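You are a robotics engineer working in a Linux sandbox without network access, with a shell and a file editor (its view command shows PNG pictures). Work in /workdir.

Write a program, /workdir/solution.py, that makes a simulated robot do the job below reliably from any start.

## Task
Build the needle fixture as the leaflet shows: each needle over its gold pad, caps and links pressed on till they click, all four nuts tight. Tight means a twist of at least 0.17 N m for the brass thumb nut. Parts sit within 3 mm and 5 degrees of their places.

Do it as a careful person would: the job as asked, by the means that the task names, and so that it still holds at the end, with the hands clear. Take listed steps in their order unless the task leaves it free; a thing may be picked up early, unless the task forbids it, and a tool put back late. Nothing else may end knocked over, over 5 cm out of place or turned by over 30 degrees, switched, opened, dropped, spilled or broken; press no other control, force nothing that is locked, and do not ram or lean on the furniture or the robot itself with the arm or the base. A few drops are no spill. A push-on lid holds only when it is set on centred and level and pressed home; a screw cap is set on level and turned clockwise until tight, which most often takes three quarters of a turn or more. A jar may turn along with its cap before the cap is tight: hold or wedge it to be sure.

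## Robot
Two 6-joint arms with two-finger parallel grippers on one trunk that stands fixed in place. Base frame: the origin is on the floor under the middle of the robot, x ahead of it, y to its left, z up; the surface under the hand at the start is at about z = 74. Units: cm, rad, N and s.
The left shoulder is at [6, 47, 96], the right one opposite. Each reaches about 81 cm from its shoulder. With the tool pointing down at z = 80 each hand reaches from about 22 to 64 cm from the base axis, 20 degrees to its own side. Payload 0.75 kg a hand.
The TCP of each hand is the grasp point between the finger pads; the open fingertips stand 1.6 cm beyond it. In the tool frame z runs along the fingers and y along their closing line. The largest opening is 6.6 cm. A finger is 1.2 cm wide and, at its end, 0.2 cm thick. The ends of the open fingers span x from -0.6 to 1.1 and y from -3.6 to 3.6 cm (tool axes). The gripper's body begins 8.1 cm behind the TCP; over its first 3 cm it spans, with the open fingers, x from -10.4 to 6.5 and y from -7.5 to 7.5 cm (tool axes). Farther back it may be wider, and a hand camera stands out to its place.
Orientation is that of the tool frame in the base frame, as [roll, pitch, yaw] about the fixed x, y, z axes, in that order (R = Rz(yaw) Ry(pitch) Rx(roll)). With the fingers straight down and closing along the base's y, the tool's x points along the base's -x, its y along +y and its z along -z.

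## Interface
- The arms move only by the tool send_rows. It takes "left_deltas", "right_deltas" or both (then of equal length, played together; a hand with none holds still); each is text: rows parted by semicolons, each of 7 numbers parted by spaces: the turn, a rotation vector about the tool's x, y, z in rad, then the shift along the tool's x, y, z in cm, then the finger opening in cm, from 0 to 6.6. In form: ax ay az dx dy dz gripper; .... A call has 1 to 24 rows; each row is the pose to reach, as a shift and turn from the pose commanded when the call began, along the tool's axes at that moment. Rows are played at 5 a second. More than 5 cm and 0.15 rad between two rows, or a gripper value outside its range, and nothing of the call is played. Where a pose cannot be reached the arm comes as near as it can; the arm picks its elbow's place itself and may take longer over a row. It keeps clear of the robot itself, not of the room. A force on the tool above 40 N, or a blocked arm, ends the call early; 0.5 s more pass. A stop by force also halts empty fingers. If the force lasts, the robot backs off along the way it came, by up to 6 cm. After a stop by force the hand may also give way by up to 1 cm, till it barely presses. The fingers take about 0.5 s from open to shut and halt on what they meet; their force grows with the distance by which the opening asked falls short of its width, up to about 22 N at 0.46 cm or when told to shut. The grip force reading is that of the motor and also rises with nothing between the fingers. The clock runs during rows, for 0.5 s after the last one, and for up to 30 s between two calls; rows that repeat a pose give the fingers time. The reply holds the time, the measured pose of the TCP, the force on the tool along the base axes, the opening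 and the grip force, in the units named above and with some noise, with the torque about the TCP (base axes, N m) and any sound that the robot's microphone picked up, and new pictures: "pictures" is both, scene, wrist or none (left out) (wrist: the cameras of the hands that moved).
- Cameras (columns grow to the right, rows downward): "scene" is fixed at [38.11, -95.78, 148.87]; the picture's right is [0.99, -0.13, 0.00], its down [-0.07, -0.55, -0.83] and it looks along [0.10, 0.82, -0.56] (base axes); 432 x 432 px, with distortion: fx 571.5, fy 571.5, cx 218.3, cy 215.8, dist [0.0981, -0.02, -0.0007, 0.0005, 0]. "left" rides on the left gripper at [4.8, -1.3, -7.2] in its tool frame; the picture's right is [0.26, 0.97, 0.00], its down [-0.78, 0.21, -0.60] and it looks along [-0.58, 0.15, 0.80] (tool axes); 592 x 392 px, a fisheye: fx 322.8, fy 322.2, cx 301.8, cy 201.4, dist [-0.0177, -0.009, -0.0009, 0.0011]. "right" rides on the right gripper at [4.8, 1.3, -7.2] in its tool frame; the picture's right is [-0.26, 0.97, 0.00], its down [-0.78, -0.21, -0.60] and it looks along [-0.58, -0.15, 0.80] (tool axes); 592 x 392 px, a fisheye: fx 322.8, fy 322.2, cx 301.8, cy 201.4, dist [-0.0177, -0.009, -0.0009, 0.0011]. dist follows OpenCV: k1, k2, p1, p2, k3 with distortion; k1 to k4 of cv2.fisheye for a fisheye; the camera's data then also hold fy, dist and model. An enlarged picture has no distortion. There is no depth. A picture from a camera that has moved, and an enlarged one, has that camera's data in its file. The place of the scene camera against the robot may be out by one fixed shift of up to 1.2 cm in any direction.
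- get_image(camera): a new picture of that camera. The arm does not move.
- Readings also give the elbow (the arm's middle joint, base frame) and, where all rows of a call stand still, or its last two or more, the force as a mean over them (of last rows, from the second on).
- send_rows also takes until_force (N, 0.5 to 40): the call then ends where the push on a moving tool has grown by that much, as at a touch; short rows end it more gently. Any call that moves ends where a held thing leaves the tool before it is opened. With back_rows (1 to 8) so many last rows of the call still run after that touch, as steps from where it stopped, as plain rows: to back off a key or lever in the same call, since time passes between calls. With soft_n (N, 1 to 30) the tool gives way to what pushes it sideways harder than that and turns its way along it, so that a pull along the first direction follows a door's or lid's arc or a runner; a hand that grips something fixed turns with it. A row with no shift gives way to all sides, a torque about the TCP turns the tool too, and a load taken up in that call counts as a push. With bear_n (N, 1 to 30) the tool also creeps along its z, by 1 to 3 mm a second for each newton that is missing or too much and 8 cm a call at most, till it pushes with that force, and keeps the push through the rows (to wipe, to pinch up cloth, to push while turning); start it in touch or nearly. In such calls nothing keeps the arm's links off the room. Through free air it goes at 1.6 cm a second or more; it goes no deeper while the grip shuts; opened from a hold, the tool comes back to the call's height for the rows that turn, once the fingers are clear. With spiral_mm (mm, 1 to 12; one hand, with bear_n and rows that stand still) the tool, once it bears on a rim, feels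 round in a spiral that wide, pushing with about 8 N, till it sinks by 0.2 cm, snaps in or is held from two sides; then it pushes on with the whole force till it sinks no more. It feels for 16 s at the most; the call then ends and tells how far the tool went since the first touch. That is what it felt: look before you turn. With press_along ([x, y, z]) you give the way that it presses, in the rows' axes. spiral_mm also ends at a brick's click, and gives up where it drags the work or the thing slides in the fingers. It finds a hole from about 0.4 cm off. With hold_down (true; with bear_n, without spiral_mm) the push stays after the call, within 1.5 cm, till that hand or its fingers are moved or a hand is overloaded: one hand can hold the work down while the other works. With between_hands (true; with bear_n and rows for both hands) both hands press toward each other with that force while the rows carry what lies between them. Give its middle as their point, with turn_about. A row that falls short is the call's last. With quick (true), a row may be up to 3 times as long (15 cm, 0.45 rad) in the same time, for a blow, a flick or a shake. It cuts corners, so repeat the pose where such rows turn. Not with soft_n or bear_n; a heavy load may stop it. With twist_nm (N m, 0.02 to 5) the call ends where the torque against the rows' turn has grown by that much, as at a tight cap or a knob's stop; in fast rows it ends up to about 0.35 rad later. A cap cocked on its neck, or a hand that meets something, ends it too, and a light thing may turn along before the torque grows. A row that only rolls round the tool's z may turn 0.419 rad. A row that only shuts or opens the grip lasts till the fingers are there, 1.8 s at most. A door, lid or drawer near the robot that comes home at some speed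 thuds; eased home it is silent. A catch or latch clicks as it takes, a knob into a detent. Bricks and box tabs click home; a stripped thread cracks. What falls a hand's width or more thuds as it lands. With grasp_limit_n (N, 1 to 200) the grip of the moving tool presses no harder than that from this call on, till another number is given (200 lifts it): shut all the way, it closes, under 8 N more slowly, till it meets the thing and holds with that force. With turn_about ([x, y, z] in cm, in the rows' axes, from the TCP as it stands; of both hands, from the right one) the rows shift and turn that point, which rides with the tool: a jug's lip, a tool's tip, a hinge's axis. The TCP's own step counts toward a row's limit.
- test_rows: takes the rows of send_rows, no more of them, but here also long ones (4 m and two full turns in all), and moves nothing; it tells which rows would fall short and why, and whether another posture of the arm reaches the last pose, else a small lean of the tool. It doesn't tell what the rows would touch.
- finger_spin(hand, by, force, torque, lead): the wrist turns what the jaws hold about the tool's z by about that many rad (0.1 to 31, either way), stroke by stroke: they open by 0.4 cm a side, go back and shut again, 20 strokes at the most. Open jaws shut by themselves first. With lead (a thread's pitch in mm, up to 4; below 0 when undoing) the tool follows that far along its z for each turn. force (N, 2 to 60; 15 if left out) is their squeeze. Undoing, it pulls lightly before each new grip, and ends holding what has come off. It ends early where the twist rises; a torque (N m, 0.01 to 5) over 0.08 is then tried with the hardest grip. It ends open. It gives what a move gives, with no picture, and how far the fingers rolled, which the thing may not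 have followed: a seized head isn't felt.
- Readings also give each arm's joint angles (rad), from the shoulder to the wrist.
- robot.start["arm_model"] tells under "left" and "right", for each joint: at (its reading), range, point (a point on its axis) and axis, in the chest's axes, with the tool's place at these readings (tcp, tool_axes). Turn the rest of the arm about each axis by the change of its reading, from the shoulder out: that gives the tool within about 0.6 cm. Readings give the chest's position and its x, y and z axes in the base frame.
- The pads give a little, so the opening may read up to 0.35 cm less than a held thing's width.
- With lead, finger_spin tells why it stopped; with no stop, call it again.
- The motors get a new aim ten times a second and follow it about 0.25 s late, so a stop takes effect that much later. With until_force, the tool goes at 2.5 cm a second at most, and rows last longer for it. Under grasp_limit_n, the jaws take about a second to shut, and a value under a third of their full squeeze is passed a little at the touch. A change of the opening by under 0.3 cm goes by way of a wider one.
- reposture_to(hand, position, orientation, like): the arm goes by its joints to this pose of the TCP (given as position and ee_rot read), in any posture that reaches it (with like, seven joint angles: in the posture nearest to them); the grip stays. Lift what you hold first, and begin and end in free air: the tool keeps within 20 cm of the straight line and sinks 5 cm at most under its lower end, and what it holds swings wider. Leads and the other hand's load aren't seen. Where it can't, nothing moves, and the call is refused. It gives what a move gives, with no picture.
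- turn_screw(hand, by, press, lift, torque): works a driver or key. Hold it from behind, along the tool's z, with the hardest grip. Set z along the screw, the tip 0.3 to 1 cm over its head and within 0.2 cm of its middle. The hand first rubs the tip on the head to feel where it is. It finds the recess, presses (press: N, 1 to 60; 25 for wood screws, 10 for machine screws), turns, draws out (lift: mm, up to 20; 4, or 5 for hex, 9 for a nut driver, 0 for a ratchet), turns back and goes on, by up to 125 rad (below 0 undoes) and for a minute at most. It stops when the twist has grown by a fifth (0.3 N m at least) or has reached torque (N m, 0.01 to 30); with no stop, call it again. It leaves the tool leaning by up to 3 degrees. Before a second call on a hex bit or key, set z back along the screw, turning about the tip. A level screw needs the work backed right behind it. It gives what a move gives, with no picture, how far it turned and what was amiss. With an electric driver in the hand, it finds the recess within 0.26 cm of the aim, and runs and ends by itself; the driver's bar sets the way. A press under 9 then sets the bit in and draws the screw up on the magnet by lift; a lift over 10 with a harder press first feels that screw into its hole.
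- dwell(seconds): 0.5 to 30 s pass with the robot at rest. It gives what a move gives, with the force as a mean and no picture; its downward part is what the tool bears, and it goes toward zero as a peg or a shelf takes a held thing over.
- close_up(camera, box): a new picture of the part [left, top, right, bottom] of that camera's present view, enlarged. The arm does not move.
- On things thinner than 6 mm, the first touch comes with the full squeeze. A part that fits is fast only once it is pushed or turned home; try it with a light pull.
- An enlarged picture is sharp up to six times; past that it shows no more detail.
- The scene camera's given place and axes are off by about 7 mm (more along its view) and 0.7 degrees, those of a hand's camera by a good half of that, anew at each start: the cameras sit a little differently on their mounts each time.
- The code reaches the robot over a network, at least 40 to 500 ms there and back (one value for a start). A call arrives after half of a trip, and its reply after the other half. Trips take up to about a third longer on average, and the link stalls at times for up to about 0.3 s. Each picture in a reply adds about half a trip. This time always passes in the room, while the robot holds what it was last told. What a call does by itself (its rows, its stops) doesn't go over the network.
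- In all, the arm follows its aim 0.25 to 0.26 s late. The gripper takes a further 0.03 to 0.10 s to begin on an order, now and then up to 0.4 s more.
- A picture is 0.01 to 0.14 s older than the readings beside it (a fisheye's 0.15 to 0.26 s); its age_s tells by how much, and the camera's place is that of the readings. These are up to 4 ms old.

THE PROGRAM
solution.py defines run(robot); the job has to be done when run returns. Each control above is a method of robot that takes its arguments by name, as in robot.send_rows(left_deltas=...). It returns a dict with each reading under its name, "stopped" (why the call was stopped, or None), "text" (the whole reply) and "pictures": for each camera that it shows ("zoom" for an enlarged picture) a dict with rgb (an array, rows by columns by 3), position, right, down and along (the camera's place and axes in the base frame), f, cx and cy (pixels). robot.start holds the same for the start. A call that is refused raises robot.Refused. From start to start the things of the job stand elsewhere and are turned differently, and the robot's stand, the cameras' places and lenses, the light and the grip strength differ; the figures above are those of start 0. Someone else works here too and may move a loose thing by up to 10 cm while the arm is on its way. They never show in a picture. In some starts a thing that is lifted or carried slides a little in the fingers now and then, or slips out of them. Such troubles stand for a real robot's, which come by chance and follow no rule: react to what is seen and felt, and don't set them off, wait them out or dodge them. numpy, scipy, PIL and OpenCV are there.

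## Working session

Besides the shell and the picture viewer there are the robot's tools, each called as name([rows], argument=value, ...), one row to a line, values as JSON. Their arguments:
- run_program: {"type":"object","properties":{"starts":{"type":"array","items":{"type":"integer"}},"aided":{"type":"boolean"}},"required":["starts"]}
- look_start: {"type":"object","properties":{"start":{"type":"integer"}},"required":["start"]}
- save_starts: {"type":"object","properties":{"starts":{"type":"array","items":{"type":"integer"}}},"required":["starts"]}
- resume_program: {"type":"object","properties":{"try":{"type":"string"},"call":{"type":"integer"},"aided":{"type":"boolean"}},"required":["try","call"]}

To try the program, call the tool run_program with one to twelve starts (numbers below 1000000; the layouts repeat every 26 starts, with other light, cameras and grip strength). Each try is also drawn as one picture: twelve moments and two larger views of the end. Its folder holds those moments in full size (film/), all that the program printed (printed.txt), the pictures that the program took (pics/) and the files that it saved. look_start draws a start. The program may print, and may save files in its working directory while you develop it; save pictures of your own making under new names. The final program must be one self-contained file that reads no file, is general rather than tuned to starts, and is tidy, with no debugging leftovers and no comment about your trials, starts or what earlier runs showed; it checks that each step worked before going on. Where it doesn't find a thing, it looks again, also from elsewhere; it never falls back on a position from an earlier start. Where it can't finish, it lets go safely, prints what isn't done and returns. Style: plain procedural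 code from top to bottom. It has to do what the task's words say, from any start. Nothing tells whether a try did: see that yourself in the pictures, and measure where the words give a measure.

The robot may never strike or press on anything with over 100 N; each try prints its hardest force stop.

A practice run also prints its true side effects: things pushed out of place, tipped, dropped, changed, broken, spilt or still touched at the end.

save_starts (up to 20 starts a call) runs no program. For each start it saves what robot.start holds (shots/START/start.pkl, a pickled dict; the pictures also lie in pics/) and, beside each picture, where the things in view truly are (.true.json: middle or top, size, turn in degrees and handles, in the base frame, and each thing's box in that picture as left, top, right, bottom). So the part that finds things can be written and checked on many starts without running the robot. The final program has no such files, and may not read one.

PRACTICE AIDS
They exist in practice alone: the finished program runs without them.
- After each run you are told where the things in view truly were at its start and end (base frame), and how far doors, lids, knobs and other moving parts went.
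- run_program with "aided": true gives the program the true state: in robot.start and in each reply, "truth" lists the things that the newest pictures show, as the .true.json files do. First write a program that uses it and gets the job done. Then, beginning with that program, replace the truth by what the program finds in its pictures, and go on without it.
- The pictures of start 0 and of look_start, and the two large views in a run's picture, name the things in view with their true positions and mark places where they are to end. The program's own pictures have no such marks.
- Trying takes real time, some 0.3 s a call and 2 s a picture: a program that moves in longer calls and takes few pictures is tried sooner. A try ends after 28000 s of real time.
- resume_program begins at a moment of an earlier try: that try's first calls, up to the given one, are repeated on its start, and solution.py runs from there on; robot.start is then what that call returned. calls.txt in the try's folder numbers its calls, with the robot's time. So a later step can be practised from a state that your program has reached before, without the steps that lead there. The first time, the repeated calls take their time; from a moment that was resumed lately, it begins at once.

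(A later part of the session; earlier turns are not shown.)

run_program(starts=[20,21,22,23,24,25,79,80,83,87,88,96], aided=true)

```text
start 20: the program ran to its end; ended at 2316 s after 1002 calls; force stops 0; side effects: none; picture: runs/030_start20/film.png
truly, at the start (base frame, cm): fixture base middle [55.5, -1.5, 76.5], turned -90.0 degrees; board nest middle [39.2, 0.3, 74.6], turned -88.0 degrees; red test board middle [40.5, -12.1, 74.8], turned 0.0 degrees; steel pillar middle [46.6, -27.1, 75.2], turned -110.0 degrees; red needle arm middle [59.6, 15.1, 75.9], turned 159.0 degrees; steel pillar middle [57.4, -20.4, 75.2], turned 134.0 degrees; yellow needle arm middle [40.8, 4.9, 75.6], turned 92.0 degrees; steel pillar middle [65.3, -5.0, 75.2], turned 175.0 degrees; green needle arm middle [44.6, 24.9, 74.5], turned 87.0 degrees; steel pillar middle [57.6, -15.5, 75.2], turned -165.0 degrees; black needle arm middle [52.2, 16.3, 75.9], turned 0.0 degrees; white retaining cap middle [32.7, 5.9, 74.8], turned 9.0 degrees; white retaining cap middle [32.6, -15.7, 74.8], turned 19.0 degrees; brass thumb nut middle [65.4, -18.2, 75.0], turned -60.0 degrees; brass thumb nut middle [45.8, -20.1, 75.0], turned 148.0 degrees; brass thumb nut middle [61.5, -23.1, 75.0], turned -78.0 degrees
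truly, at the end (base frame, cm): fixture base middle [40.6, -13.1, 76.5], turned -115.0 degrees; board nest middle [37.9, -11.8, 75.7], turned -115.0 degrees; red test board middle [37.9, -11.8, 76.9], turned -115.0 degrees; steel pillar middle [46.3, -13.0, 76.3], turned -120.0 degrees; red needle arm middle [44.8, -9.2, 77.3], turned -82.0 degrees; steel pillar middle [44.3, -17.4, 76.3], turned 110.0 degrees; yellow needle arm middle [43.3, -12.4, 77.3], turned -103.0 degrees; steel pillar middle [42.3, -21.8, 76.3], turned 49.0 degrees; green needle arm middle [41.9, -15.6, 77.3], turned -127.0 degrees; steel pillar middle [48.3, -8.7, 76.3], turned -173.0 degrees; black needle arm middle [40.3, -18.7, 77.3], turned -146.0 degrees; white retaining cap middle [35.5, -16.9, 77.2], turned 120.0 degrees; white retaining cap middle [40.2, -6.8, 77.2], turned 101.0 degrees; brass thumb nut middle [42.3, -21.8, 79.4], turned -44.0 degrees; brass thumb nut middle [46.3, -13.1, 79.4], turned -163.0 degrees; brass thumb nut middle [44.3, -17.5, 79.4], turned -33.0 degrees
The fixture is built.
troubles 0 cpu 363 wall 3968 MB 225

start 21: the program ran to its end; ended at 3043 s after 1222 calls; force stops 0; side effects: none; picture: runs/030_start21/film.png
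truly, at the start (base frame, cm): fixture base middle [55.5, -1.5, 76.5], turned -90.0 degrees; board nest middle [38.4, 4.0, 74.6], turned -88.0 degrees; red test board middle [40.8, -16.3, 74.8], turned 83.0 degrees; steel pillar middle [66.7, -7.5, 75.2], turned -153.0 degrees; red needle arm middle [56.8, 16.3, 75.9], turned 0.0 degrees; steel pillar middle [59.3, -18.7, 75.2], turned -124.0 degrees; yellow needle arm middle [51.0, 15.0, 75.9], turned 143.0 degrees; steel pillar middle [39.2, -29.6, 75.2], turned 42.0 degrees; green needle arm middle [60.3, 26.0, 74.5], turned 173.0 degrees; steel pillar middle [43.9, -24.0, 75.2], turned -55.0 degrees; black needle arm middle [29.9, 5.4, 74.3], turned 10.0 degrees; white retaining cap middle [30.5, 3.4, 74.8], turned 160.0 degrees; white retaining cap middle [43.7, -6.9, 74.8], turned 127.0 degrees; brass thumb nut middle [33.3, -14.4, 75.0], turned 171.0 degrees; brass thumb nut middle [48.5, -20.4, 75.0], turned 174.0 degrees; brass thumb nut middle [35.5, -7.9, 75.0], turned 36.0 degrees
truly, at the end (base frame, cm): fixture base middle [38.8, -13.2, 76.5], turned -118.0 degrees; board nest middle [36.2, -11.9, 75.7], turned -118.0 degrees; red test board middle [36.2, -11.8, 76.9], turned -118.0 degrees; steel pillar middle [40.1, -22.0, 76.3], turned -75.0 degrees; red needle arm middle [43.1, -9.5, 77.3], turned -86.0 degrees; steel pillar middle [42.3, -17.8, 76.3], turned 118.0 degrees; yellow needle arm middle [41.6, -12.7, 77.3], turned -106.0 degrees; steel pillar middle [46.8, -9.2, 76.3], turned -17.0 degrees; green needle arm middle [40.0, -15.8, 77.3], turned -129.0 degrees; steel pillar middle [44.5, -13.5, 76.3], turned -55.0 degrees; black needle arm middle [38.3, -18.9, 77.3], turned -151.0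 degrees; white retaining cap middle [33.5, -16.8, 77.2], turned 88.0 degrees; white retaining cap middle [38.7, -6.9, 77.2], turned 8.0 degrees; brass thumb nut middle [46.7, -9.2, 79.4], turned 131.0 degrees; brass thumb nut middle [44.5, -13.5, 79.4], turned -140.0 degrees; brass thumb nut middle [42.3, -17.8, 79.4], turned 74.0 degrees
The fixture is built.
troubles 5 cpu 641 wall 5356 MB 232

start 22: the program ran to its end; ended at 1435 s after 776 calls; force stops 0; side effects: nj link black on the floor; picture: runs/030_start22/film.png
truly, at the start (base frame, cm): fixture base middle [55.5, 3.5, 76.5], turned -90.0 degrees; board nest middle [41.5, 8.7, 74.6], turned -87.0 degrees; red test board middle [43.7, -6.8, 74.8], turned -86.0 degrees; steel pillar middle [35.4, 2.0, 75.2], turned 127.0 degrees; red needle arm middle [48.2, 23.4, 75.9], turned 176.0 degrees; steel pillar middle [58.6, -20.5, 75.2], turned -162.0 degrees; yellow needle arm middle [62.8, 32.1, 74.5], turned -164.0 degrees; steel pillar middle [40.0, -18.2, 75.2], turned 59.0 degrees; green needle arm middle [36.1, 12.1, 74.5], turned -180.0 degrees; steel pillar middle [62.5, -10.2, 75.2], turned 21.0 degrees; black needle arm middle [57.8, 26.4, 75.6], turned -4.0 degrees; white retaining cap middle [33.3, -16.0, 74.8], turned -170.0 degrees; white retaining cap middle [29.1, 4.4, 74.8], turned 7.0 degrees; brass thumb nut middle [49.9, -15.0, 75.0], turned -157.0 degrees; brass thumb nut middle [38.2, -13.5, 75.0], turned -3.0 degrees; brass thumb nut middle [33.7, -3.9, 75.0], turned 67.0 degrees
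truly, at the end (base frame, cm): fixture base middle [40.8, -12.7, 76.5], turned -95.0 degrees; board nest middle [37.9, -12.4, 75.7], turned -95.0 degrees; red test board middle [38.0, -12.4, 76.9], turned -95.0 degrees; steel pillar middle [35.4, 2.0, 75.2], turned 127.0 degrees; red needle arm middle [43.8, 3.9, 74.5], turned 121.0 degrees; steel pillar middle [58.6, -20.5, 75.2], turned -162.0 degrees; yellow needle arm middle [62.8, 32.1, 74.5], turned -164.0 degrees; steel pillar middle [49.7, -34.7, 75.2], turned 59.0 degrees; green needle arm middle [36.1, 12.1, 74.5], turned -180.0 degrees; steel pillar middle [62.5, -10.2, 75.2], turned 21.0 degrees; black needle arm middle [57.8, 26.4, 75.6], turned -4.0 degrees; white retaining cap middle [38.3, -6.9, 77.2], turned 63.0 degrees; white retaining cap middle [37.4, -18.1, 77.2], turned -87.0 degrees; brass thumb nut middle [38.1, -29.4, 75.0], turned 110.0 degrees; brass thumb nut middle [53.0, -23.5, 75.0], turned 56.0 degrees; brass thumb nut middle [36.9, -35.1, 75.0], turned 136.0 degrees
Stopped: no black link is to be found
Not done: black link, pillar, pillar, pillar, pillar, red arm, yellow arm, green arm, black arm, nut, nut, nut, nut
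troubles 4 cpu 466 wall 3008 MB 234

start 23: the program ran to its end; ended at 1952 s after 935 calls; force stops 0; side effects: none; picture: runs/030_start23/film.png
truly, at the start (base frame, cm): fixture base middle [55.5, 3.5, 76.5], turned -90.0 degrees; board nest middle [39.8, 10.7, 74.6], turned -84.0 degrees; red test board middle [39.2, -2.8, 74.8], turned -123.0 degrees; steel pillar middle [42.0, -13.9, 75.2], turned -145.0 degrees; red needle arm middle [40.1, 30.5, 74.5], turned -94.0 degrees; steel pillar middle [46.4, -10.8, 75.2], turned 82.0 degrees; yellow needle arm middle [45.5, 16.5, 75.1], turned 176.0 degrees; steel pillar middle [31.7, -5.2, 75.2], turned -23.0 degrees; green needle arm middle [63.7, 24.7, 75.9], turned -167.0 degrees; steel pillar middle [53.7, -17.8, 75.2], turned 178.0 degrees; black needle arm middle [52.2, 21.3, 75.9], turned 0.0 degrees; white retaining cap middle [31.3, 6.4, 74.8], turned 161.0 degrees; white retaining cap middle [35.8, -12.0, 74.8], turned 94.0 degrees; brass thumb nut middle [32.7, -18.9, 75.0], turned 71.0 degrees; brass thumb nut middle [49.7, -23.1, 75.0], turned -124.0 degrees; brass thumb nut middle [58.1, -15.5, 75.0], turned 131.0 degrees
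truly, at the end (base frame, cm): fixture base middle [39.6, -10.9, 76.5], turned -108.0 degrees; board nest middle [36.8, -10.0, 75.7], turned 72.0 degrees; red test board middle [36.8, -10.0, 76.9], turned -108.0 degrees; steel pillar middle [45.3, -10.2, 76.3], turned -96.0 degrees; red needle arm middle [43.3, -6.5, 77.3], turned -75.0 degrees; steel pillar middle [42.4, -19.3, 76.3], turned 45.0 degrees; yellow needle arm middle [42.3, -9.8, 77.3], turned -96.0 degrees; steel pillar middle [43.8, -14.8, 76.3], turned -130.0 degrees; green needle arm middle [41.2, -13.2, 77.3], turned -120.0 degrees; steel pillar middle [46.8, -5.6, 76.3], turned -155.0 degrees; black needle arm middle [40.1, -16.6, 77.3], turned -140.0 degrees; white retaining cap middle [35.0, -15.3, 77.2], turned 72.0 degrees; white retaining cap middle [38.4, -4.6, 77.2], turned 107.0 degrees; brass thumb nut middle [46.7, -5.6, 79.4], turned 82.0 degrees; brass thumb nut middle [45.3, -10.2, 79.4], turned -69.0 degrees; brass thumb nut middle [42.4, -19.3, 79.4], turned -101.0 degrees
The fixture is built.
troubles 1 cpu 303 wall 3601 MB 227

start 24: the program ran to its end; ended at 2045 s after 963 calls; force stops 0; side effects: none; picture: runs/030_start24/film.png
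truly, at the start (base frame, cm): fixture base middle [60.5, 3.5, 76.5], turned -90.0 degrees; board nest middle [47.6, 10.4, 74.6], turned -86.0 degrees; red test board middle [46.4, -6.8, 74.8], turned -115.0 degrees; steel pillar middle [44.7, -14.4, 75.2], turned 49.0 degrees; red needle arm middle [49.4, 7.9, 75.0], turned 6.0 degrees; steel pillar middle [36.7, 2.1, 75.2], turned -153.0 degrees; yellow needle arm middle [55.9, 25.8, 75.9], turned -4.0 degrees; steel pillar middle [35.9, -1.7, 75.2], turned -47.0 degrees; green needle arm middle [42.6, 14.4, 74.9], turned 90.0 degrees; steel pillar middle [56.2, -17.3, 75.2], turned -123.0 degrees; black needle arm middle [69.5, 27.4, 76.1], turned -159.0 degrees; white retaining cap middle [39.3, 8.6, 74.8], turned -154.0 degrees; white retaining cap middle [38.1, -14.2, 74.8], turned 177.0 degrees; brass thumb nut middle [55.8, -11.0, 75.0], turned -140.0 degrees; brass thumb nut middle [66.0, -13.4, 75.0], turned 65.0 degrees; brass thumb nut middle [48.2, -22.8, 75.0], turned -178.0 degrees
truly, at the end (base frame, cm): fixture base middle [43.6, -15.4, 76.5], turned -97.0 degrees; board nest middle [40.6, -15.0, 75.7], turned -97.0 degrees; red test board middle [40.7, -15.0, 76.9], turned -97.0 degrees; steel pillar middle [49.0, -13.6, 76.3], turned 11.0 degrees; red needle arm middle [46.4, -10.4, 77.3], turned -65.0 degrees; steel pillar middle [49.7, -8.8, 76.3], turned -175.0 degrees; yellow needle arm middle [46.0, -13.8, 77.3], turned -85.0 degrees; steel pillar middle [48.5, -18.4, 76.3], turned 133.0 degrees; green needle arm middle [45.5, -17.4, 77.3], turned -109.0 degrees; steel pillar middle [47.8, -23.2, 76.3], turned 166.0 degrees; black needle arm middle [45.1, -20.9, 77.3], turned -130.0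 degrees; white retaining cap middle [39.9, -20.6, 77.2], turned 12.0 degrees; white retaining cap middle [41.3, -9.4, 77.2], turned -174.0 degrees; brass thumb nut middle [49.7, -8.9, 79.4], turned -160.0 degrees; brass thumb nut middle [47.9, -23.2, 79.4], turned 47.0 degrees; brass thumb nut middle [49.1, -13.6, 79.4], turned 151.0 degrees
The fixture is built.
troubles 3 cpu 321 wall 3682 MB 285

start 25: the program ran to its end; ended at 2162 s after 1017 calls; force stops 0; side effects: none; picture: runs/030_start25/film.png
truly, at the start (base frame, cm): fixture base middle [55.5, -1.5, 76.5], turned -90.0 degrees; board nest middle [41.5, 3.7, 74.6], turned -87.0 degrees; red test board middle [40.3, -11.6, 74.8], turned -93.0 degrees; steel pillar middle [34.3, -20.0, 75.2], turned -167.0 degrees; red needle arm middle [60.4, 15.8, 75.6], turned 93.0 degrees; steel pillar middle [50.8, -17.0, 75.2], turned -80.0 degrees; yellow needle arm middle [33.3, 7.8, 74.5], turned 166.0 degrees; steel pillar middle [61.9, -18.9, 75.2], turned 157.0 degrees; green needle arm middle [61.7, 27.1, 74.5], turned -86.0 degrees; steel pillar middle [53.9, -27.3, 75.2], turned -109.0 degrees; black needle arm middle [51.7, 20.4, 75.9], turned -2.0 degrees; white retaining cap middle [32.9, 1.0, 74.8], turned -90.0 degrees; white retaining cap middle [31.3, -12.9, 74.8], turned -65.0 degrees; brass thumb nut middle [43.0, -20.9, 75.0], turned -14.0 degrees; brass thumb nut middle [55.8, -16.8, 75.0], turned 93.0 degrees; brass thumb nut middle [33.4, -5.1, 75.0], turned -132.0 degrees
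truly, at the end (base frame, cm): fixture base middle [44.5, -16.9, 76.5], turned -95.0 degrees; board nest middle [41.5, -16.6, 75.7], turned -95.0 degrees; red test board middle [41.6, -16.6, 76.9], turned -95.0 degrees; steel pillar middle [50.3, -10.1, 76.3], turned 60.0 degrees; red needle arm middle [47.1, -11.8, 77.3], turned -62.0 degrees; steel pillar middle [49.5, -19.7, 76.3], turned -8.0 degrees; yellow needle arm middle [34.1, -15.6, 75.1], turned 173.0 degrees; steel pillar middle [49.1, -24.6, 76.3], turned -15.0 degrees; green needle arm middle [61.7, 27.1, 74.5], turned -86.0 degrees; steel pillar middle [49.9, -15.0, 76.3], turned -140.0 degrees; black needle arm middle [51.8, 20.4, 75.9], turned -2.0 degrees; white retaining cap middle [41.0, -22.2, 77.2], turned -79.0 degrees; white retaining cap middle [42.0, -11.1, 77.2], turned -114.0 degrees; brass thumb nut middle [37.4, 0.4, 75.0], turned 133.0 degrees; brass thumb nut middle [33.4, -5.1, 75.0], turned -132.0 degrees; red supply link middle [39.0, -8.6, 76.8], turned 85.0 degrees
CRASH ench, part)
    ~~~~~^^^^^^^^^^^^^^^^^^^^
  File "solution.py", line 2042, in relay
    take(robot, bench, arm, part, grip)
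    ~~~~^^^^^^^^^^^^^^^^^^^^^^^^^^^^^^^
  File "solution.py", line 1946, in 
troubles 10 cpu 443 wall 3653 MB 223

start 79: the program ran to its end; ended at 1764 s after 773 calls; force stops 0; side effects: nj cap1 on the floor; picture: runs/030_start79/film.png
truly, at the start (base frame, cm): fixture base middle [55.5, 8.5, 76.5], turned -90.0 degrees; board nest middle [40.9, 13.8, 74.6], turned -91.0 degrees; red test board middle [43.2, 0.3, 74.8], turned -86.0 degrees; steel pillar middle [60.7, -5.7, 75.2], turned 3.0 degrees; red needle arm middle [55.8, 26.0, 75.9], turned 3.0 degrees; steel pillar middle [45.5, -6.8, 75.2], turned 34.0 degrees; yellow needle arm middle [44.1, 35.6, 74.5], turned -81.0 degrees; steel pillar middle [60.3, -11.8, 75.2], turned 142.0 degrees; green needle arm middle [61.5, 27.6, 75.9], turned 0.0 degrees; steel pillar middle [39.7, -17.0, 75.2], turned 1.0 degrees; black needle arm middle [40.3, 16.9, 75.1], turned -54.0 degrees; white retaining cap middle [35.3, 1.1, 74.8], turned 21.0 degrees; white retaining cap middle [33.1, 35.4, 74.8], turned 65.0 degrees; brass thumb nut middle [33.9, -4.9, 75.0], turned 155.0 degrees; brass thumb nut middle [65.2, -15.1, 75.0], turned -69.0 degrees; brass thumb nut middle [55.4, -6.4, 75.0], turned -82.0 degrees
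truly, at the end (base frame, cm): fixture base middle [38.2, -9.3, 76.5], turned -96.0 degrees; board nest middle [35.2, -9.0, 75.7], turned -96.0 degrees; red test board middle [35.3, -8.9, 76.9], turned -96.0 degrees; steel pillar middle [37.2, -30.1, 75.2], turned 127.0 degrees; red needle arm middle [55.8, 26.0, 75.9], turned 3.0 degrees; steel pillar middle [41.8, -41.1, 75.2], turned 172.0 degrees; yellow needle arm middle [44.1, 35.6, 74.5], turned -81.0 degrees; steel pillar middle [60.3, -11.8, 75.2], turned 142.0 degrees; green needle arm middle [61.5, 27.6, 75.9], turned 0.0 degrees; steel pillar middle [41.7, -30.0, 75.2], turned 175.0 degrees; black needle arm middle [47.0, -25.5, 75.6], turned -40.0 degrees; white retaining cap middle [35.8, -3.4, 77.2], turned -69.0 degrees; brass thumb nut middle [38.2, -24.4, 75.0], turned 88.0 degrees; brass thumb nut middle [65.2, -15.1, 75.0], turned -69.0 degrees; brass thumb nut middle [49.8, -30.0, 75.0], turned 177.0 degrees; brass thumb nut middle [54.3, -17.2, 75.0], turned -61.0 degrees
CRASH ench, part)
    ~~~~~^^^^^^^^^^^^^^^^^^^^
  File "solution.py", line 2042, in relay
    take(robot, bench, arm, part, grip)
    ~~~~^^^^^^^^^^^^^^^^^^^^^^^^^^^^^^^
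  File "solution.py", line 1946, in 
troubles 8 cpu 510 wall 3259 MB 275

start 80: the program ran to its end; ended at 2690 s after 1268 calls; force stops 0; side effects: none; picture: runs/030_start80/film.png
truly, at the start (base frame, cm): fixture base middle [60.5, -6.5, 76.5], turned -90.0 degrees; board nest middle [44.4, -7.3, 74.6], turned 6.0 degrees; red test board middle [39.6, -17.5, 74.8], turned -75.0 degrees; steel pillar middle [48.3, -32.1, 75.2], turned 167.0 degrees; red needle arm middle [45.6, 1.0, 74.5], turned -51.0 degrees; steel pillar middle [71.2, -22.1, 75.2], turned 89.0 degrees; yellow needle arm middle [52.6, 11.8, 75.9], turned 0.0 degrees; steel pillar middle [45.9, -18.3, 75.2], turned 9.0 degrees; green needle arm middle [38.1, 20.0, 74.5], turned 87.0 degrees; steel pillar middle [73.4, -29.0, 75.2], turned -160.0 degrees; black needle arm middle [60.2, 10.2, 75.6], turned -69.0 degrees; white retaining cap middle [49.5, 20.1, 74.8], turned 27.0 degrees; white retaining cap middle [62.6, -29.7, 74.8], turned 1.0 degrees; brass thumb nut middle [58.4, -24.6, 75.0], turned -124.0 degrees; brass thumb nut middle [47.5, -22.5, 75.0], turned 121.0 degrees; brass thumb nut middle [65.7, -22.5, 75.0], turned -163.0 degrees
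truly, at the end (base frame, cm): fixture base middle [45.3, -18.2, 76.5], turned -115.0 degrees; board nest middle [42.6, -16.9, 75.7], turned 65.0 degrees; red test board middle [42.7, -16.9, 76.9], turned -115.0 degrees; steel pillar middle [51.1, -18.2, 76.3], turned 86.0 degrees; red needle arm middle [49.5, -14.3, 77.3], turned -82.0 degrees; steel pillar middle [49.1, -22.5, 76.3], turned -176.0 degrees; yellow needle arm middle [48.1, -17.5, 77.3], turned -102.0 degrees; steel pillar middle [53.1, -13.8, 76.3], turned 141.0 degrees; green needle arm middle [46.6, -20.7, 77.3], turned -126.0 degrees; steel pillar middle [47.1, -26.8, 76.3], turned 156.0 degrees; black needle arm middle [45.0, -23.8, 77.3], turned -147.0 degrees; white retaining cap middle [40.3, -22.0, 77.2], turned -26.0 degrees; white retaining cap middle [44.9, -11.8, 77.2], turned -79.0 degrees; brass thumb nut middle [51.1, -18.2, 79.4], turned -89.0 degrees; brass thumb nut middle [53.1, -13.8, 79.4], turned 170.0 degrees; brass thumb nut middle [47.0, -26.9, 79.4], turned 14.0 degrees
The fixture is built.
troubles 12 cpu 409 wall 4667 MB 230

start 83: the program ran to its end; ended at 1218 s after 539 calls; force stops 0; side effects: none; picture: runs/030_start83/film.png
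truly, at the start (base frame, cm): fixture base middle [55.5, -1.5, 76.5], turned -90.0 degrees; board nest middle [37.3, 5.7, 74.6], turned -92.0 degrees; red test board middle [38.2, -7.8, 74.8], turned -95.0 degrees; steel pillar middle [59.3, -17.5, 75.2], turned 12.0 degrees; red needle arm middle [43.6, 25.4, 74.5], turned 80.0 degrees; steel pillar middle [47.2, -17.4, 75.2], turned -87.0 degrees; yellow needle arm middle [47.6, 16.8, 75.9], turned 0.0 degrees; steel pillar middle [43.4, -23.3, 75.2], turned -162.0 degrees; green needle arm middle [62.2, 19.1, 75.9], turned -52.0 degrees; steel pillar middle [39.1, -22.5, 75.2], turned -25.0 degrees; black needle arm middle [55.3, 20.8, 75.9], turned -4.0 degrees; white retaining cap middle [52.9, -18.4, 74.8], turned 86.0 degrees; white retaining cap middle [33.7, -19.3, 74.8], turned 0.0 degrees; brass thumb nut middle [55.5, -23.5, 75.0], turned 95.0 degrees; brass thumb nut middle [67.4, -15.6, 75.0], turned 82.0 degrees; brass thumb nut middle [64.6, -20.5, 75.0], turned 72.0 degrees
truly, at the end (base frame, cm): fixture base middle [41.5, -12.8, 76.5], turned -112.0 degrees; board nest middle [38.7, -11.7, 75.7], turned -112.0 degrees; red test board middle [38.8, -11.6, 76.9], turned -112.0 degrees; steel pillar middle [59.3, -17.5, 75.2], turned 12.0 degrees; red needle arm middle [43.6, 25.4, 74.5], turned 80.0 degrees; yellow needle arm middle [47.6, 16.8, 75.9], turned 0.0 degrees; steel pillar middle [42.8, -27.5, 75.2], turned -167.0 degrees; green needle arm middle [62.2, 19.1, 75.9], turned -52.0 degrees; steel pillar middle [39.6, -27.9, 74.7], turned 41.0 degrees; black needle arm middle [55.3, 20.8, 75.9], turned -4.0 degrees; white retaining cap middle [40.8, -6.5, 77.2], turned 108.0 degrees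; white retaining cap middle [33.1, -29.2, 74.8], turned -139.0 degrees; brass thumb nut middle [55.5, -23.5, 75.0], turned 95.0 degrees; brass thumb nut middle [67.4, -15.6, 75.0], turned 82.0 degrees; brass thumb nut middle [64.6, -20.5, 75.0], turned 72.0 degrees; brass thumb nut middle [63.0, -24.9, 75.0], turned 85.0 degrees
CRASH ench, part)
    ~~~~~^^^^^^^^^^^^^^^^^^^^
  File "solution.py", line 2042, in relay
    take(robot, bench, arm, part, grip)
    ~~~~^^^^^^^^^^^^^^^^^^^^^^^^^^^^^^^
  File "solution.py", line 1946, in 
troubles 8 cpu 293 wall 2239 MB 218

start 87: the program ran to its end; ended at 2561 s after 1116 calls; force stops 0; side effects: none; picture: runs/030_start87/film.png
truly, at the start (base frame, cm): fixture base middle [55.5, 8.5, 76.5], turned -90.0 degrees; board nest middle [39.5, 15.7, 74.6], turned -97.0 degrees; red test board middle [42.9, 1.9, 74.8], turned -95.0 degrees; steel pillar middle [59.6, -10.8, 75.2], turned -71.0 degrees; red needle arm middle [52.9, 34.2, 74.5], turned -83.0 degrees; steel pillar middle [31.3, 12.9, 75.2], turned 99.0 degrees; yellow needle arm middle [64.9, 34.4, 74.5], turned 2.0 degrees; steel pillar middle [44.8, -7.0, 75.2], turned 12.0 degrees; green needle arm middle [58.7, 22.9, 75.2], turned 131.0 degrees; steel pillar middle [65.0, -4.4, 75.2], turned -87.0 degrees; black needle arm middle [52.2, 26.3, 75.9], turned 0.0 degrees; white retaining cap middle [32.5, 20.9, 74.8], turned 2.0 degrees; white retaining cap middle [34.3, -5.9, 74.8], turned -162.0 degrees; brass thumb nut middle [54.0, -8.1, 75.0], turned -163.0 degrees; brass thumb nut middle [36.6, -12.2, 75.0], turned -19.0 degrees; brass thumb nut middle [40.5, -16.8, 75.0], turned 3.0 degrees
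truly, at the end (base frame, cm): fixture base middle [36.7, -4.0, 76.5], turned -90.0 degrees; board nest middle [33.8, -4.0, 75.7], turned -90.0 degrees; red test board middle [33.8, -3.9, 76.9], turned -90.0 degrees; steel pillar middle [41.9, -6.3, 76.3], turned 66.0 degrees; red needle arm middle [38.8, 1.3, 77.3], turned -58.0 degrees; steel pillar middle [41.9, 3.3, 76.3], turned -40.0 degrees; yellow needle arm middle [38.9, -2.2, 77.3], turned -77.0 degrees; steel pillar middle [41.9, -1.5, 76.3], turned 129.0 degrees; green needle arm middle [38.9, -5.7, 77.3], turned -101.0 degrees; steel pillar middle [42.0, -11.1, 76.3], turned -39.0 degrees; black needle arm middle [38.9, -9.2, 77.3], turned -121.0 degrees; white retaining cap middle [33.8, -9.6, 77.2], turned 48.0 degrees; white retaining cap middle [33.7, 1.6, 77.3], turned -147.0 degrees; brass thumb nut middle [41.9, -6.3, 79.4], turned -163.0 degrees; brass thumb nut middle [42.0, -11.1, 79.4], turned 24.0 degrees; brass thumb nut middle [41.9, 3.3, 79.4], turned 176.0 degrees
The fixture is built.
troubles 14 cpu 417 wall 4340 MB 223

start 88: the program ran to its end; ended at 2454 s after 1000 calls; force stops 0; side effects: none; picture: runs/030_start88/film.png
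truly, at the start (base frame, cm): fixture base middle [55.5, -1.5, 76.5], turned -90.0 degrees; board nest middle [41.4, 3.6, 74.6], turned -91.0 degrees; red test board middle [42.2, -10.0, 74.8], turned -80.0 degrees; steel pillar middle [30.5, -18.4, 75.2], turned 81.0 degrees; red needle arm middle [55.4, 19.6, 75.9], turned 179.0 degrees; steel pillar middle [38.9, -26.9, 75.2], turned 159.0 degrees; yellow needle arm middle [47.6, 16.8, 75.9], turned 0.0 degrees; steel pillar middle [56.0, -22.3, 75.2], turned -57.0 degrees; green needle arm middle [61.7, 21.9, 75.6], turned 125.0 degrees; steel pillar middle [50.9, -17.1, 75.2], turned -136.0 degrees; black needle arm middle [51.3, 18.9, 75.9], turned -175.0 degrees; white retaining cap middle [35.0, 0.5, 74.8], turned -90.0 degrees; white retaining cap middle [31.8, 6.0, 74.8], turned -115.0 degrees; brass thumb nut middle [34.8, -5.7, 75.0], turned -3.0 degrees; brass thumb nut middle [61.1, -19.4, 75.0], turned 42.0 degrees; brass thumb nut middle [39.6, -21.3, 75.0], turned -21.0 degrees
truly, at the end (base frame, cm): fixture base middle [42.3, -15.0, 76.5], turned -104.0 degrees; board nest middle [39.4, -14.3, 75.7], turned -104.0 degrees; red test board middle [39.5, -14.2, 76.9], turned -104.0 degrees; steel pillar middle [47.9, -14.0, 76.3], turned -9.0 degrees; red needle arm middle [45.7, -10.4, 77.3], turned -72.0 degrees; steel pillar middle [45.6, -23.2, 76.3], turned 139.0 degrees; yellow needle arm middle [44.8, -13.8, 77.3], turned -92.0 degrees; steel pillar middle [49.2, -9.3, 76.3], turned -107.0 degrees; green needle arm middle [44.0, -17.3, 77.3], turned -116.0 degrees; steel pillar middle [46.7, -18.7, 76.3], turned 87.0 degrees; black needle arm middle [43.1, -20.6, 77.3], turned -137.0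 degrees; white retaining cap middle [40.8, -8.9, 77.2], turned 150.0 degrees; white retaining cap middle [38.0, -19.7, 77.2], turned -10.0 degrees; brass thumb nut middle [47.9, -14.0, 79.4], turned 68.0 degrees; brass thumb nut middle [45.5, -23.3, 79.4], turned 169.0 degrees; brass thumb nut middle [49.1, -9.3, 79.4], turned -27.0 degrees
The fixture is built.
troubles 5 cpu 336 wall 4166 MB 223

start 96: the program ran to its end; ended at 2268 s after 1037 calls; force stops 0; side effects: none; picture: runs/030_start96/film.png
truly, at the start (base frame, cm): fixture base middle [55.5, -1.5, 76.5], turned -90.0 degrees; board nest middle [36.8, 2.3, 74.6], turned -154.0 degrees; red test board middle [40.6, -8.8, 74.8], turned 179.0 degrees; steel pillar middle [54.1, -19.9, 75.2], turned -170.0 degrees; red needle arm middle [56.8, 16.3, 75.9], turned 0.0 degrees; steel pillar middle [48.0, -16.0, 75.2], turned -136.0 degrees; yellow needle arm middle [68.2, 25.8, 74.5], turned -154.0 degrees; steel pillar middle [64.0, -21.8, 75.2], turned -114.0 degrees; green needle arm middle [43.8, 1.0, 74.5], turned -37.0 degrees; steel pillar middle [44.9, -21.2, 75.2], turned -108.0 degrees; black needle arm middle [49.2, 19.9, 75.9], turned -130.0 degrees; white retaining cap middle [39.6, -16.1, 74.8], turned -100.0 degrees; white retaining cap middle [52.4, -27.2, 74.8], turned 151.0 degrees; brass thumb nut middle [32.3, -12.0, 75.0], turned -85.0 degrees; brass thumb nut middle [59.7, -24.1, 75.0], turned 73.0 degrees; brass thumb nut middle [63.0, -16.7, 75.0], turned -145.0 degrees
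truly, at the end (base frame, cm): fixture base middle [40.4, -12.6, 76.5], turned -111.0 degrees; board nest middle [37.7, -11.5, 75.7], turned -111.0 degrees; red test board middle [37.7, -11.5, 76.9], turned -111.0 degrees; steel pillar middle [44.4, -16.7, 76.3], turned -174.0 degrees; red needle arm middle [44.3, -8.5, 77.3], turned -79.0 degrees; steel pillar middle [46.2, -12.2, 76.3], turned 112.0 degrees; yellow needle arm middle [43.1, -11.7, 77.3], turned -100.0 degrees; steel pillar middle [42.7, -21.2, 76.3], turned 90.0 degrees; green needle arm middle [51.0, -24.0, 75.1], turned -117.0 degrees; steel pillar middle [47.9, -7.7, 76.3], turned -115.0 degrees; black needle arm middle [49.2, 19.9, 75.9], turned -130.0 degrees; white retaining cap middle [39.6, -6.3, 77.2], turned -91.0 degrees; white retaining cap middle [35.6, -16.8, 77.2], turned 175.0 degrees; brass thumb nut middle [41.9, -28.2, 75.0], turned -161.0 degrees; brass thumb nut middle [59.7, -24.1, 75.0], turned 73.0 degrees; brass thumb nut middle [63.0, -16.7, 75.0], turned -145.0 degrees
Not done: green arm, black arm, nut, nut, nut, nut
troubles 4 cpu 448 wall 3728 MB 227
```

```bash
cd /workdir/runs; for s in 25 79 83; do echo == $s; grep -A25 CRASH 030_start$s/printed.txt | cut -c1-200 | tail -12; grep -A30 Traceback 030_start$s/notes.txt | tail -12 | cut -c1-200; done; for s in 20 21 22 23 24 25 79 80 83 87 88 96; do echo == $s; grep "TROUBLE\|REHEARSED" 030_start$s/notes.txt | cut -c1-170; done
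```

```text
== 25
CRASH ench, part)
    ~~~~~^^^^^^^^^^^^^^^^^^^^
  File "solution.py", line 2042, in relay
    take(robot, bench, arm, part, grip)
    ~~~~^^^^^^^^^^^^^^^^^^^^^^^^^^^^^^^
  File "solution.py", line 1946, in 
troubles 10 cpu 443 wall 3653 MB 223
    ~~~~~~~~~^^^^^^^^^^^^^^
  File "solution.py", line 2293, in fit_next
    relay(robot, bench, part)
    ~~~~~^^^^^^^^^^^^^^^^^^^^
  File "solution.py", line 2042, in relay
    take(robot, bench, arm, part, grip)
    ~~~~^^^^^^^^^^^^^^^^^^^^^^^^^^^^^^^
  File "solution.py", line 1946, in take
    bench["tried"] += [(kind, place_of(part))] * (merit < SURE)
                      ~~~~~~~~~~~~~~~~~~~~~~~~~^~~~~~~~~~~~~~~~
TypeError: can't multiply sequence by non-int of type 'numpy.bool'

== 79
CRASH ench, part)
    ~~~~~^^^^^^^^^^^^^^^^^^^^
  File "solution.py", line 2042, in relay
    take(robot, bench, arm, part, grip)
    ~~~~^^^^^^^^^^^^^^^^^^^^^^^^^^^^^^^
  File "solution.py", line 1946, in 
troubles 8 cpu 510 wall 3259 MB 275
    ~~~~~~~~~^^^^^^^^^^^^^^
  File "solution.py", line 2293, in fit_next
    relay(robot, bench, part)
    ~~~~~^^^^^^^^^^^^^^^^^^^^
  File "solution.py", line 2042, in relay
    take(robot, bench, arm, part, grip)
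    ~~~~^^^^^^^^^^^^^^^^^^^^^^^^^^^^^^^
  File "solution.py", line 1946, in take
    bench["tried"] += [(kind, place_of(part))] * (merit < SURE)
                      ~~~~~~~~~~~~~~~~~~~~~~~~~^~~~~~~~~~~~~~~~
TypeError: can't multiply sequence by non-int of type 'numpy.bool'

== 83
CRASH ench, part)
    ~~~~~^^^^^^^^^^^^^^^^^^^^
  File "solution.py", line 2042, in relay
    take(robot, bench, arm, part, grip)
    ~~~~^^^^^^^^^^^^^^^^^^^^^^^^^^^^^^^
  File "solution.py", line 1946, in 
troubles 8 cpu 293 wall 2239 MB 218
    ~~~~~~~~~^^^^^^^^^^^^^^
  File "solution.py", line 2293, in fit_next
    relay(robot, bench, part)
    ~~~~~^^^^^^^^^^^^^^^^^^^^
  File "solution.py", line 2042, in relay
    take(robot, bench, arm, part, grip)
    ~~~~^^^^^^^^^^^^^^^^^^^^^^^^^^^^^^^
  File "solution.py", line 1946, in take
    bench["tried"] += [(kind, place_of(part))] * (merit < SURE)
                      ~~~~~~~~~~~~~~~~~~~~~~~~~^~~~~~~~~~~~~~~~
TypeError: can't multiply sequence by non-int of type 'numpy.bool'

== 20
== 21
 181 1429 TROUBLE the fingers didn't get hold of the nest 
 184 1442 TROUBLE the nest doesn't lie as it did 
 335 2012 TROUBLE stopped in row 22 (right hand): the held thing left the tool; the commanded pose is now the measured one 
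 363 2125 TROUBLE stopped in row 13 (right hand): the held thing left the tool; the commanded pose is now the measured one 
 600 2852 TROUBLE the pillar won't go in 
== 22
 174  861 REHEARSED DROP cap [ 32.4 -16.   77. ]
 176  865 TROUBLE the held thing left the tool (rehearsed) 
 192  962 REHEARSED DROP cap [ 32.6 -16.   83.5]
 194  965 TROUBLE the held thing left the tool (rehearsed) 
 378 1736 REHEARSED DROP black link [32.3 -8.6 83.8]
 380 1738 TROUBLE the held thing left the tool (rehearsed) 
 582 2343 TROUBLE the black link doesn't lie as it did 
== 23
 288 1544 TROUBLE the cap doesn't lie as it did 
== 24
 142  848 TROUBLE the board doesn't lie as it did 
 233 1436 TROUBLE stopped in row 8 (right hand): the held thing left the tool; the commanded pose is now the measured one 
 380 1832 TROUBLE the cap doesn't lie as it did 
== 25
 348 1619 REHEARSED DROP black link [38.3 24.7 78.3]
 350 1622 TROUBLE the held thing left the tool (rehearsed) 
 426 1856 TROUBLE stopped in row 6 (right hand): the held thing left the tool; the commanded pose is now the measured one 
 512 2076 TROUBLE stopped in row 5 (right hand): the held thing left the tool; the commanded pose is now the measured one 
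 528 2133 TROUBLE the pillar doesn't lie as it did 
 571 2280 TROUBLE the pillar doesn't lie as it did 
 599 2367 TROUBLE something lies where the pillar was to go 
 798 2998 REHEARSED FLIP yellow arm
 836 3098 REHEARSED DROP yellow arm [ 33.5 -11.3  83.9]
 838 3101 TROUBLE the held thing left the tool (rehearsed) 
 959 3468 TROUBLE out of the right arm's reach 
 959 3470 TROUBLE out of the right arm's reach 
1011 3632 TROUBLE the fingers didn't get hold of the yellow arm 
== 79
 171 1055 REHEARSED DROP black arm [38.4 13.9 83.7]
 173 1058 TROUBLE the held thing left the tool (rehearsed) 
 279 1591 TROUBLE the fingers didn't get hold of the cap 
 281 1616 TROUBLE the cap doesn't lie as it did 
 304 1695 REHEARSED DROP cap [ 46.4 -10.1  83.6]
 306 1698 TROUBLE the held thing left the tool (rehearsed) 
 321 1749 REHEARSED DROP cap [ 45.7 -12.   83.4]
 323 1752 TROUBLE the held thing left the tool (rehearsed) 
 469 2328 REHEARSED DROP cap [35.  26.5 84. ]
 471 2331 TROUBLE the held thing left the tool (rehearsed) 
 746 3176 TROUBLE the cap doesn't lie as it did 
 764 3233 TROUBLE the fingers didn't get hold of the cap 
== 80
 388 1752 REHEARSED DROP black link [ 53.6 -26.4  78. ]
 390 1754 TROUBLE the held thing left the tool (rehearsed) 
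 518 2090 TROUBLE the fingers didn't get hold of the pillar 
 521 2103 TROUBLE the pillar doesn't lie as it did 
 570 2249 TROUBLE the pillar won't go in 
 609 2357 REHEARSED DROP red arm [47.6  3.2 84. ]
 611 2360 TROUBLE the held thing left the tool (rehearsed) 
 700 2601 REHEARSED FLIP yellow arm
 710 2641 TROUBLE something lies where the yellow arm was to go 
 738 2725 REHEARSED FLIP green arm
 778 2851 REHEARSED DROP green arm [38.8 -5.3 84. ]
 780 2855 TROUBLE the held thing left the tool (rehearsed) 
 804 2928 REHEARSED DROP green arm [40.1 -0.6 77.1]
 806 2932 TROUBLE the held thing left the tool (rehearsed) 
1083 4018 TROUBLE stopped in row 10 (right hand): the held thing left the tool; the commanded pose is now the measured one 
1161 4236 TROUBLE the nut isn't in place 
1180 4286 TROUBLE the nut sits askew in the fingers 
1188 4314 TROUBLE the nut doesn't lie as it did 
== 83
 116  665 REHEARSED DROP nest [43.4 -0.2 84.1]
 118  668 TROUBLE the held thing left the tool (rehearsed) 
 139  733 REHEARSED DROP nest [48.5 -3.  84.3]
 141  737 TROUBLE the held thing left the tool (rehearsed) 
 216  949 TROUBLE the board isn't in place 
 223  971 REHEARSED DROP board [51.3 -1.7 79.2]
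 225  974 TROUBLE the held thing left the tool (rehearsed) 
 298 1381 REHEARSED DROP pillar [ 38.6 -23.4  83.6]
 300 1385 TROUBLE the held thing left the tool (rehearsed) 
 339 1573 TROUBLE stopped in row 9 (right hand): the held thing left the tool; the commanded pose is now the measured one 
 393 1768 TROUBLE the cap doesn't lie as it did 
 531 2219 TROUBLE the fingers didn't get hold of the cap 
== 87
 180  997 REHEARSED DROP nut [ 35.5 -11.2  76.7]
 182 1001 TROUBLE the held thing left the tool (rehearsed) 
 210 1174 TROUBLE stopped in row 6 (right hand): the held thing left the tool; the commanded pose is now the measured one 
 241 1350 TROUBLE stopped in row 9 (right hand): the held thing left the tool; the commanded pose is now the measured one 
 254 1400 TROUBLE out of the right arm's reach 
 254 1414 TROUBLE out of the right arm's reach 
 254 1425 TROUBLE out of the right arm's reach 
 254 1436 TROUBLE out of the right arm's reach 
 254 1457 TROUBLE out of the right arm's reach 
 254 1468 TROUBLE out of the right arm's reach 
 297 1671 TROUBLE stopped in row 18 (right hand): the held thing left the tool; the commanded pose is now the measured one 
 314 1724 REHEARSED DROP nut [32.1  6.9 83.8]
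 316 1727 TROUBLE the held thing left the tool (rehearsed) 
 331 1782 REHEARSED DROP nut [32.   6.8 76.5]
 333 1785 TROUBLE the held thing left the tool (rehearsed) 
 384 1956 REHEARSED DROP cap [31.9 11.3 84.1]
 386 1959 TROUBLE the held thing left the tool (rehearsed) 
 678 2726 REHEARSED FLIP yellow arm
 763 2988 REHEARSED FLIP green arm
 772 3010 TROUBLE the fingers didn't get hold of the green arm 
== 88
 345 1696 REHEARSED DROP pillar [ 49.5 -29.9  83.7]
 347 1700 TROUBLE the held thing left the tool (rehearsed) 
 470 2041 REHEARSED DROP red arm [45.8 -5.5 84. ]
 472 2044 TROUBLE the held thing left the tool (rehearsed) 
 547 2288 REHEARSED FLIP yellow arm
 556 2307 TROUBLE the fingers didn't get hold of the yellow arm 
 604 2439 REHEARSED DROP green arm [59.9 19.6 83.6]
 606 2442 TROUBLE the held thing left the tool (rehearsed) 
 686 2739 REHEARSED FLIP black arm
 824 3282 REHEARSED DROP nut [ 44.3 -40.6  83.5]
 826 3286 TROUBLE the held thing left the tool (rehearsed) 
== 96
 197 1079 REHEARSED DROP cap [ 39.6 -17.   84. ]
 199 1082 TROUBLE the held thing left the tool (rehearsed) 
 237 1369 REHEARSED DROP pillar [ 54.2 -19.   77.6]
 239 1374 TROUBLE the held thing left the tool (rehearsed) 
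 562 2280 REHEARSED FLIP yellow arm
 603 2394 REHEARSED DROP yellow arm [40.1  3.7 83.9]
 605 2398 TROUBLE the held thing left the tool (rehearsed) 
 676 2639 REHEARSED FLIP green arm
 716 2754 REHEARSED DROP green arm [34.7 -0.4 83.6]
 718 2757 TROUBLE the held thing left the tool (rehearsed) 
```

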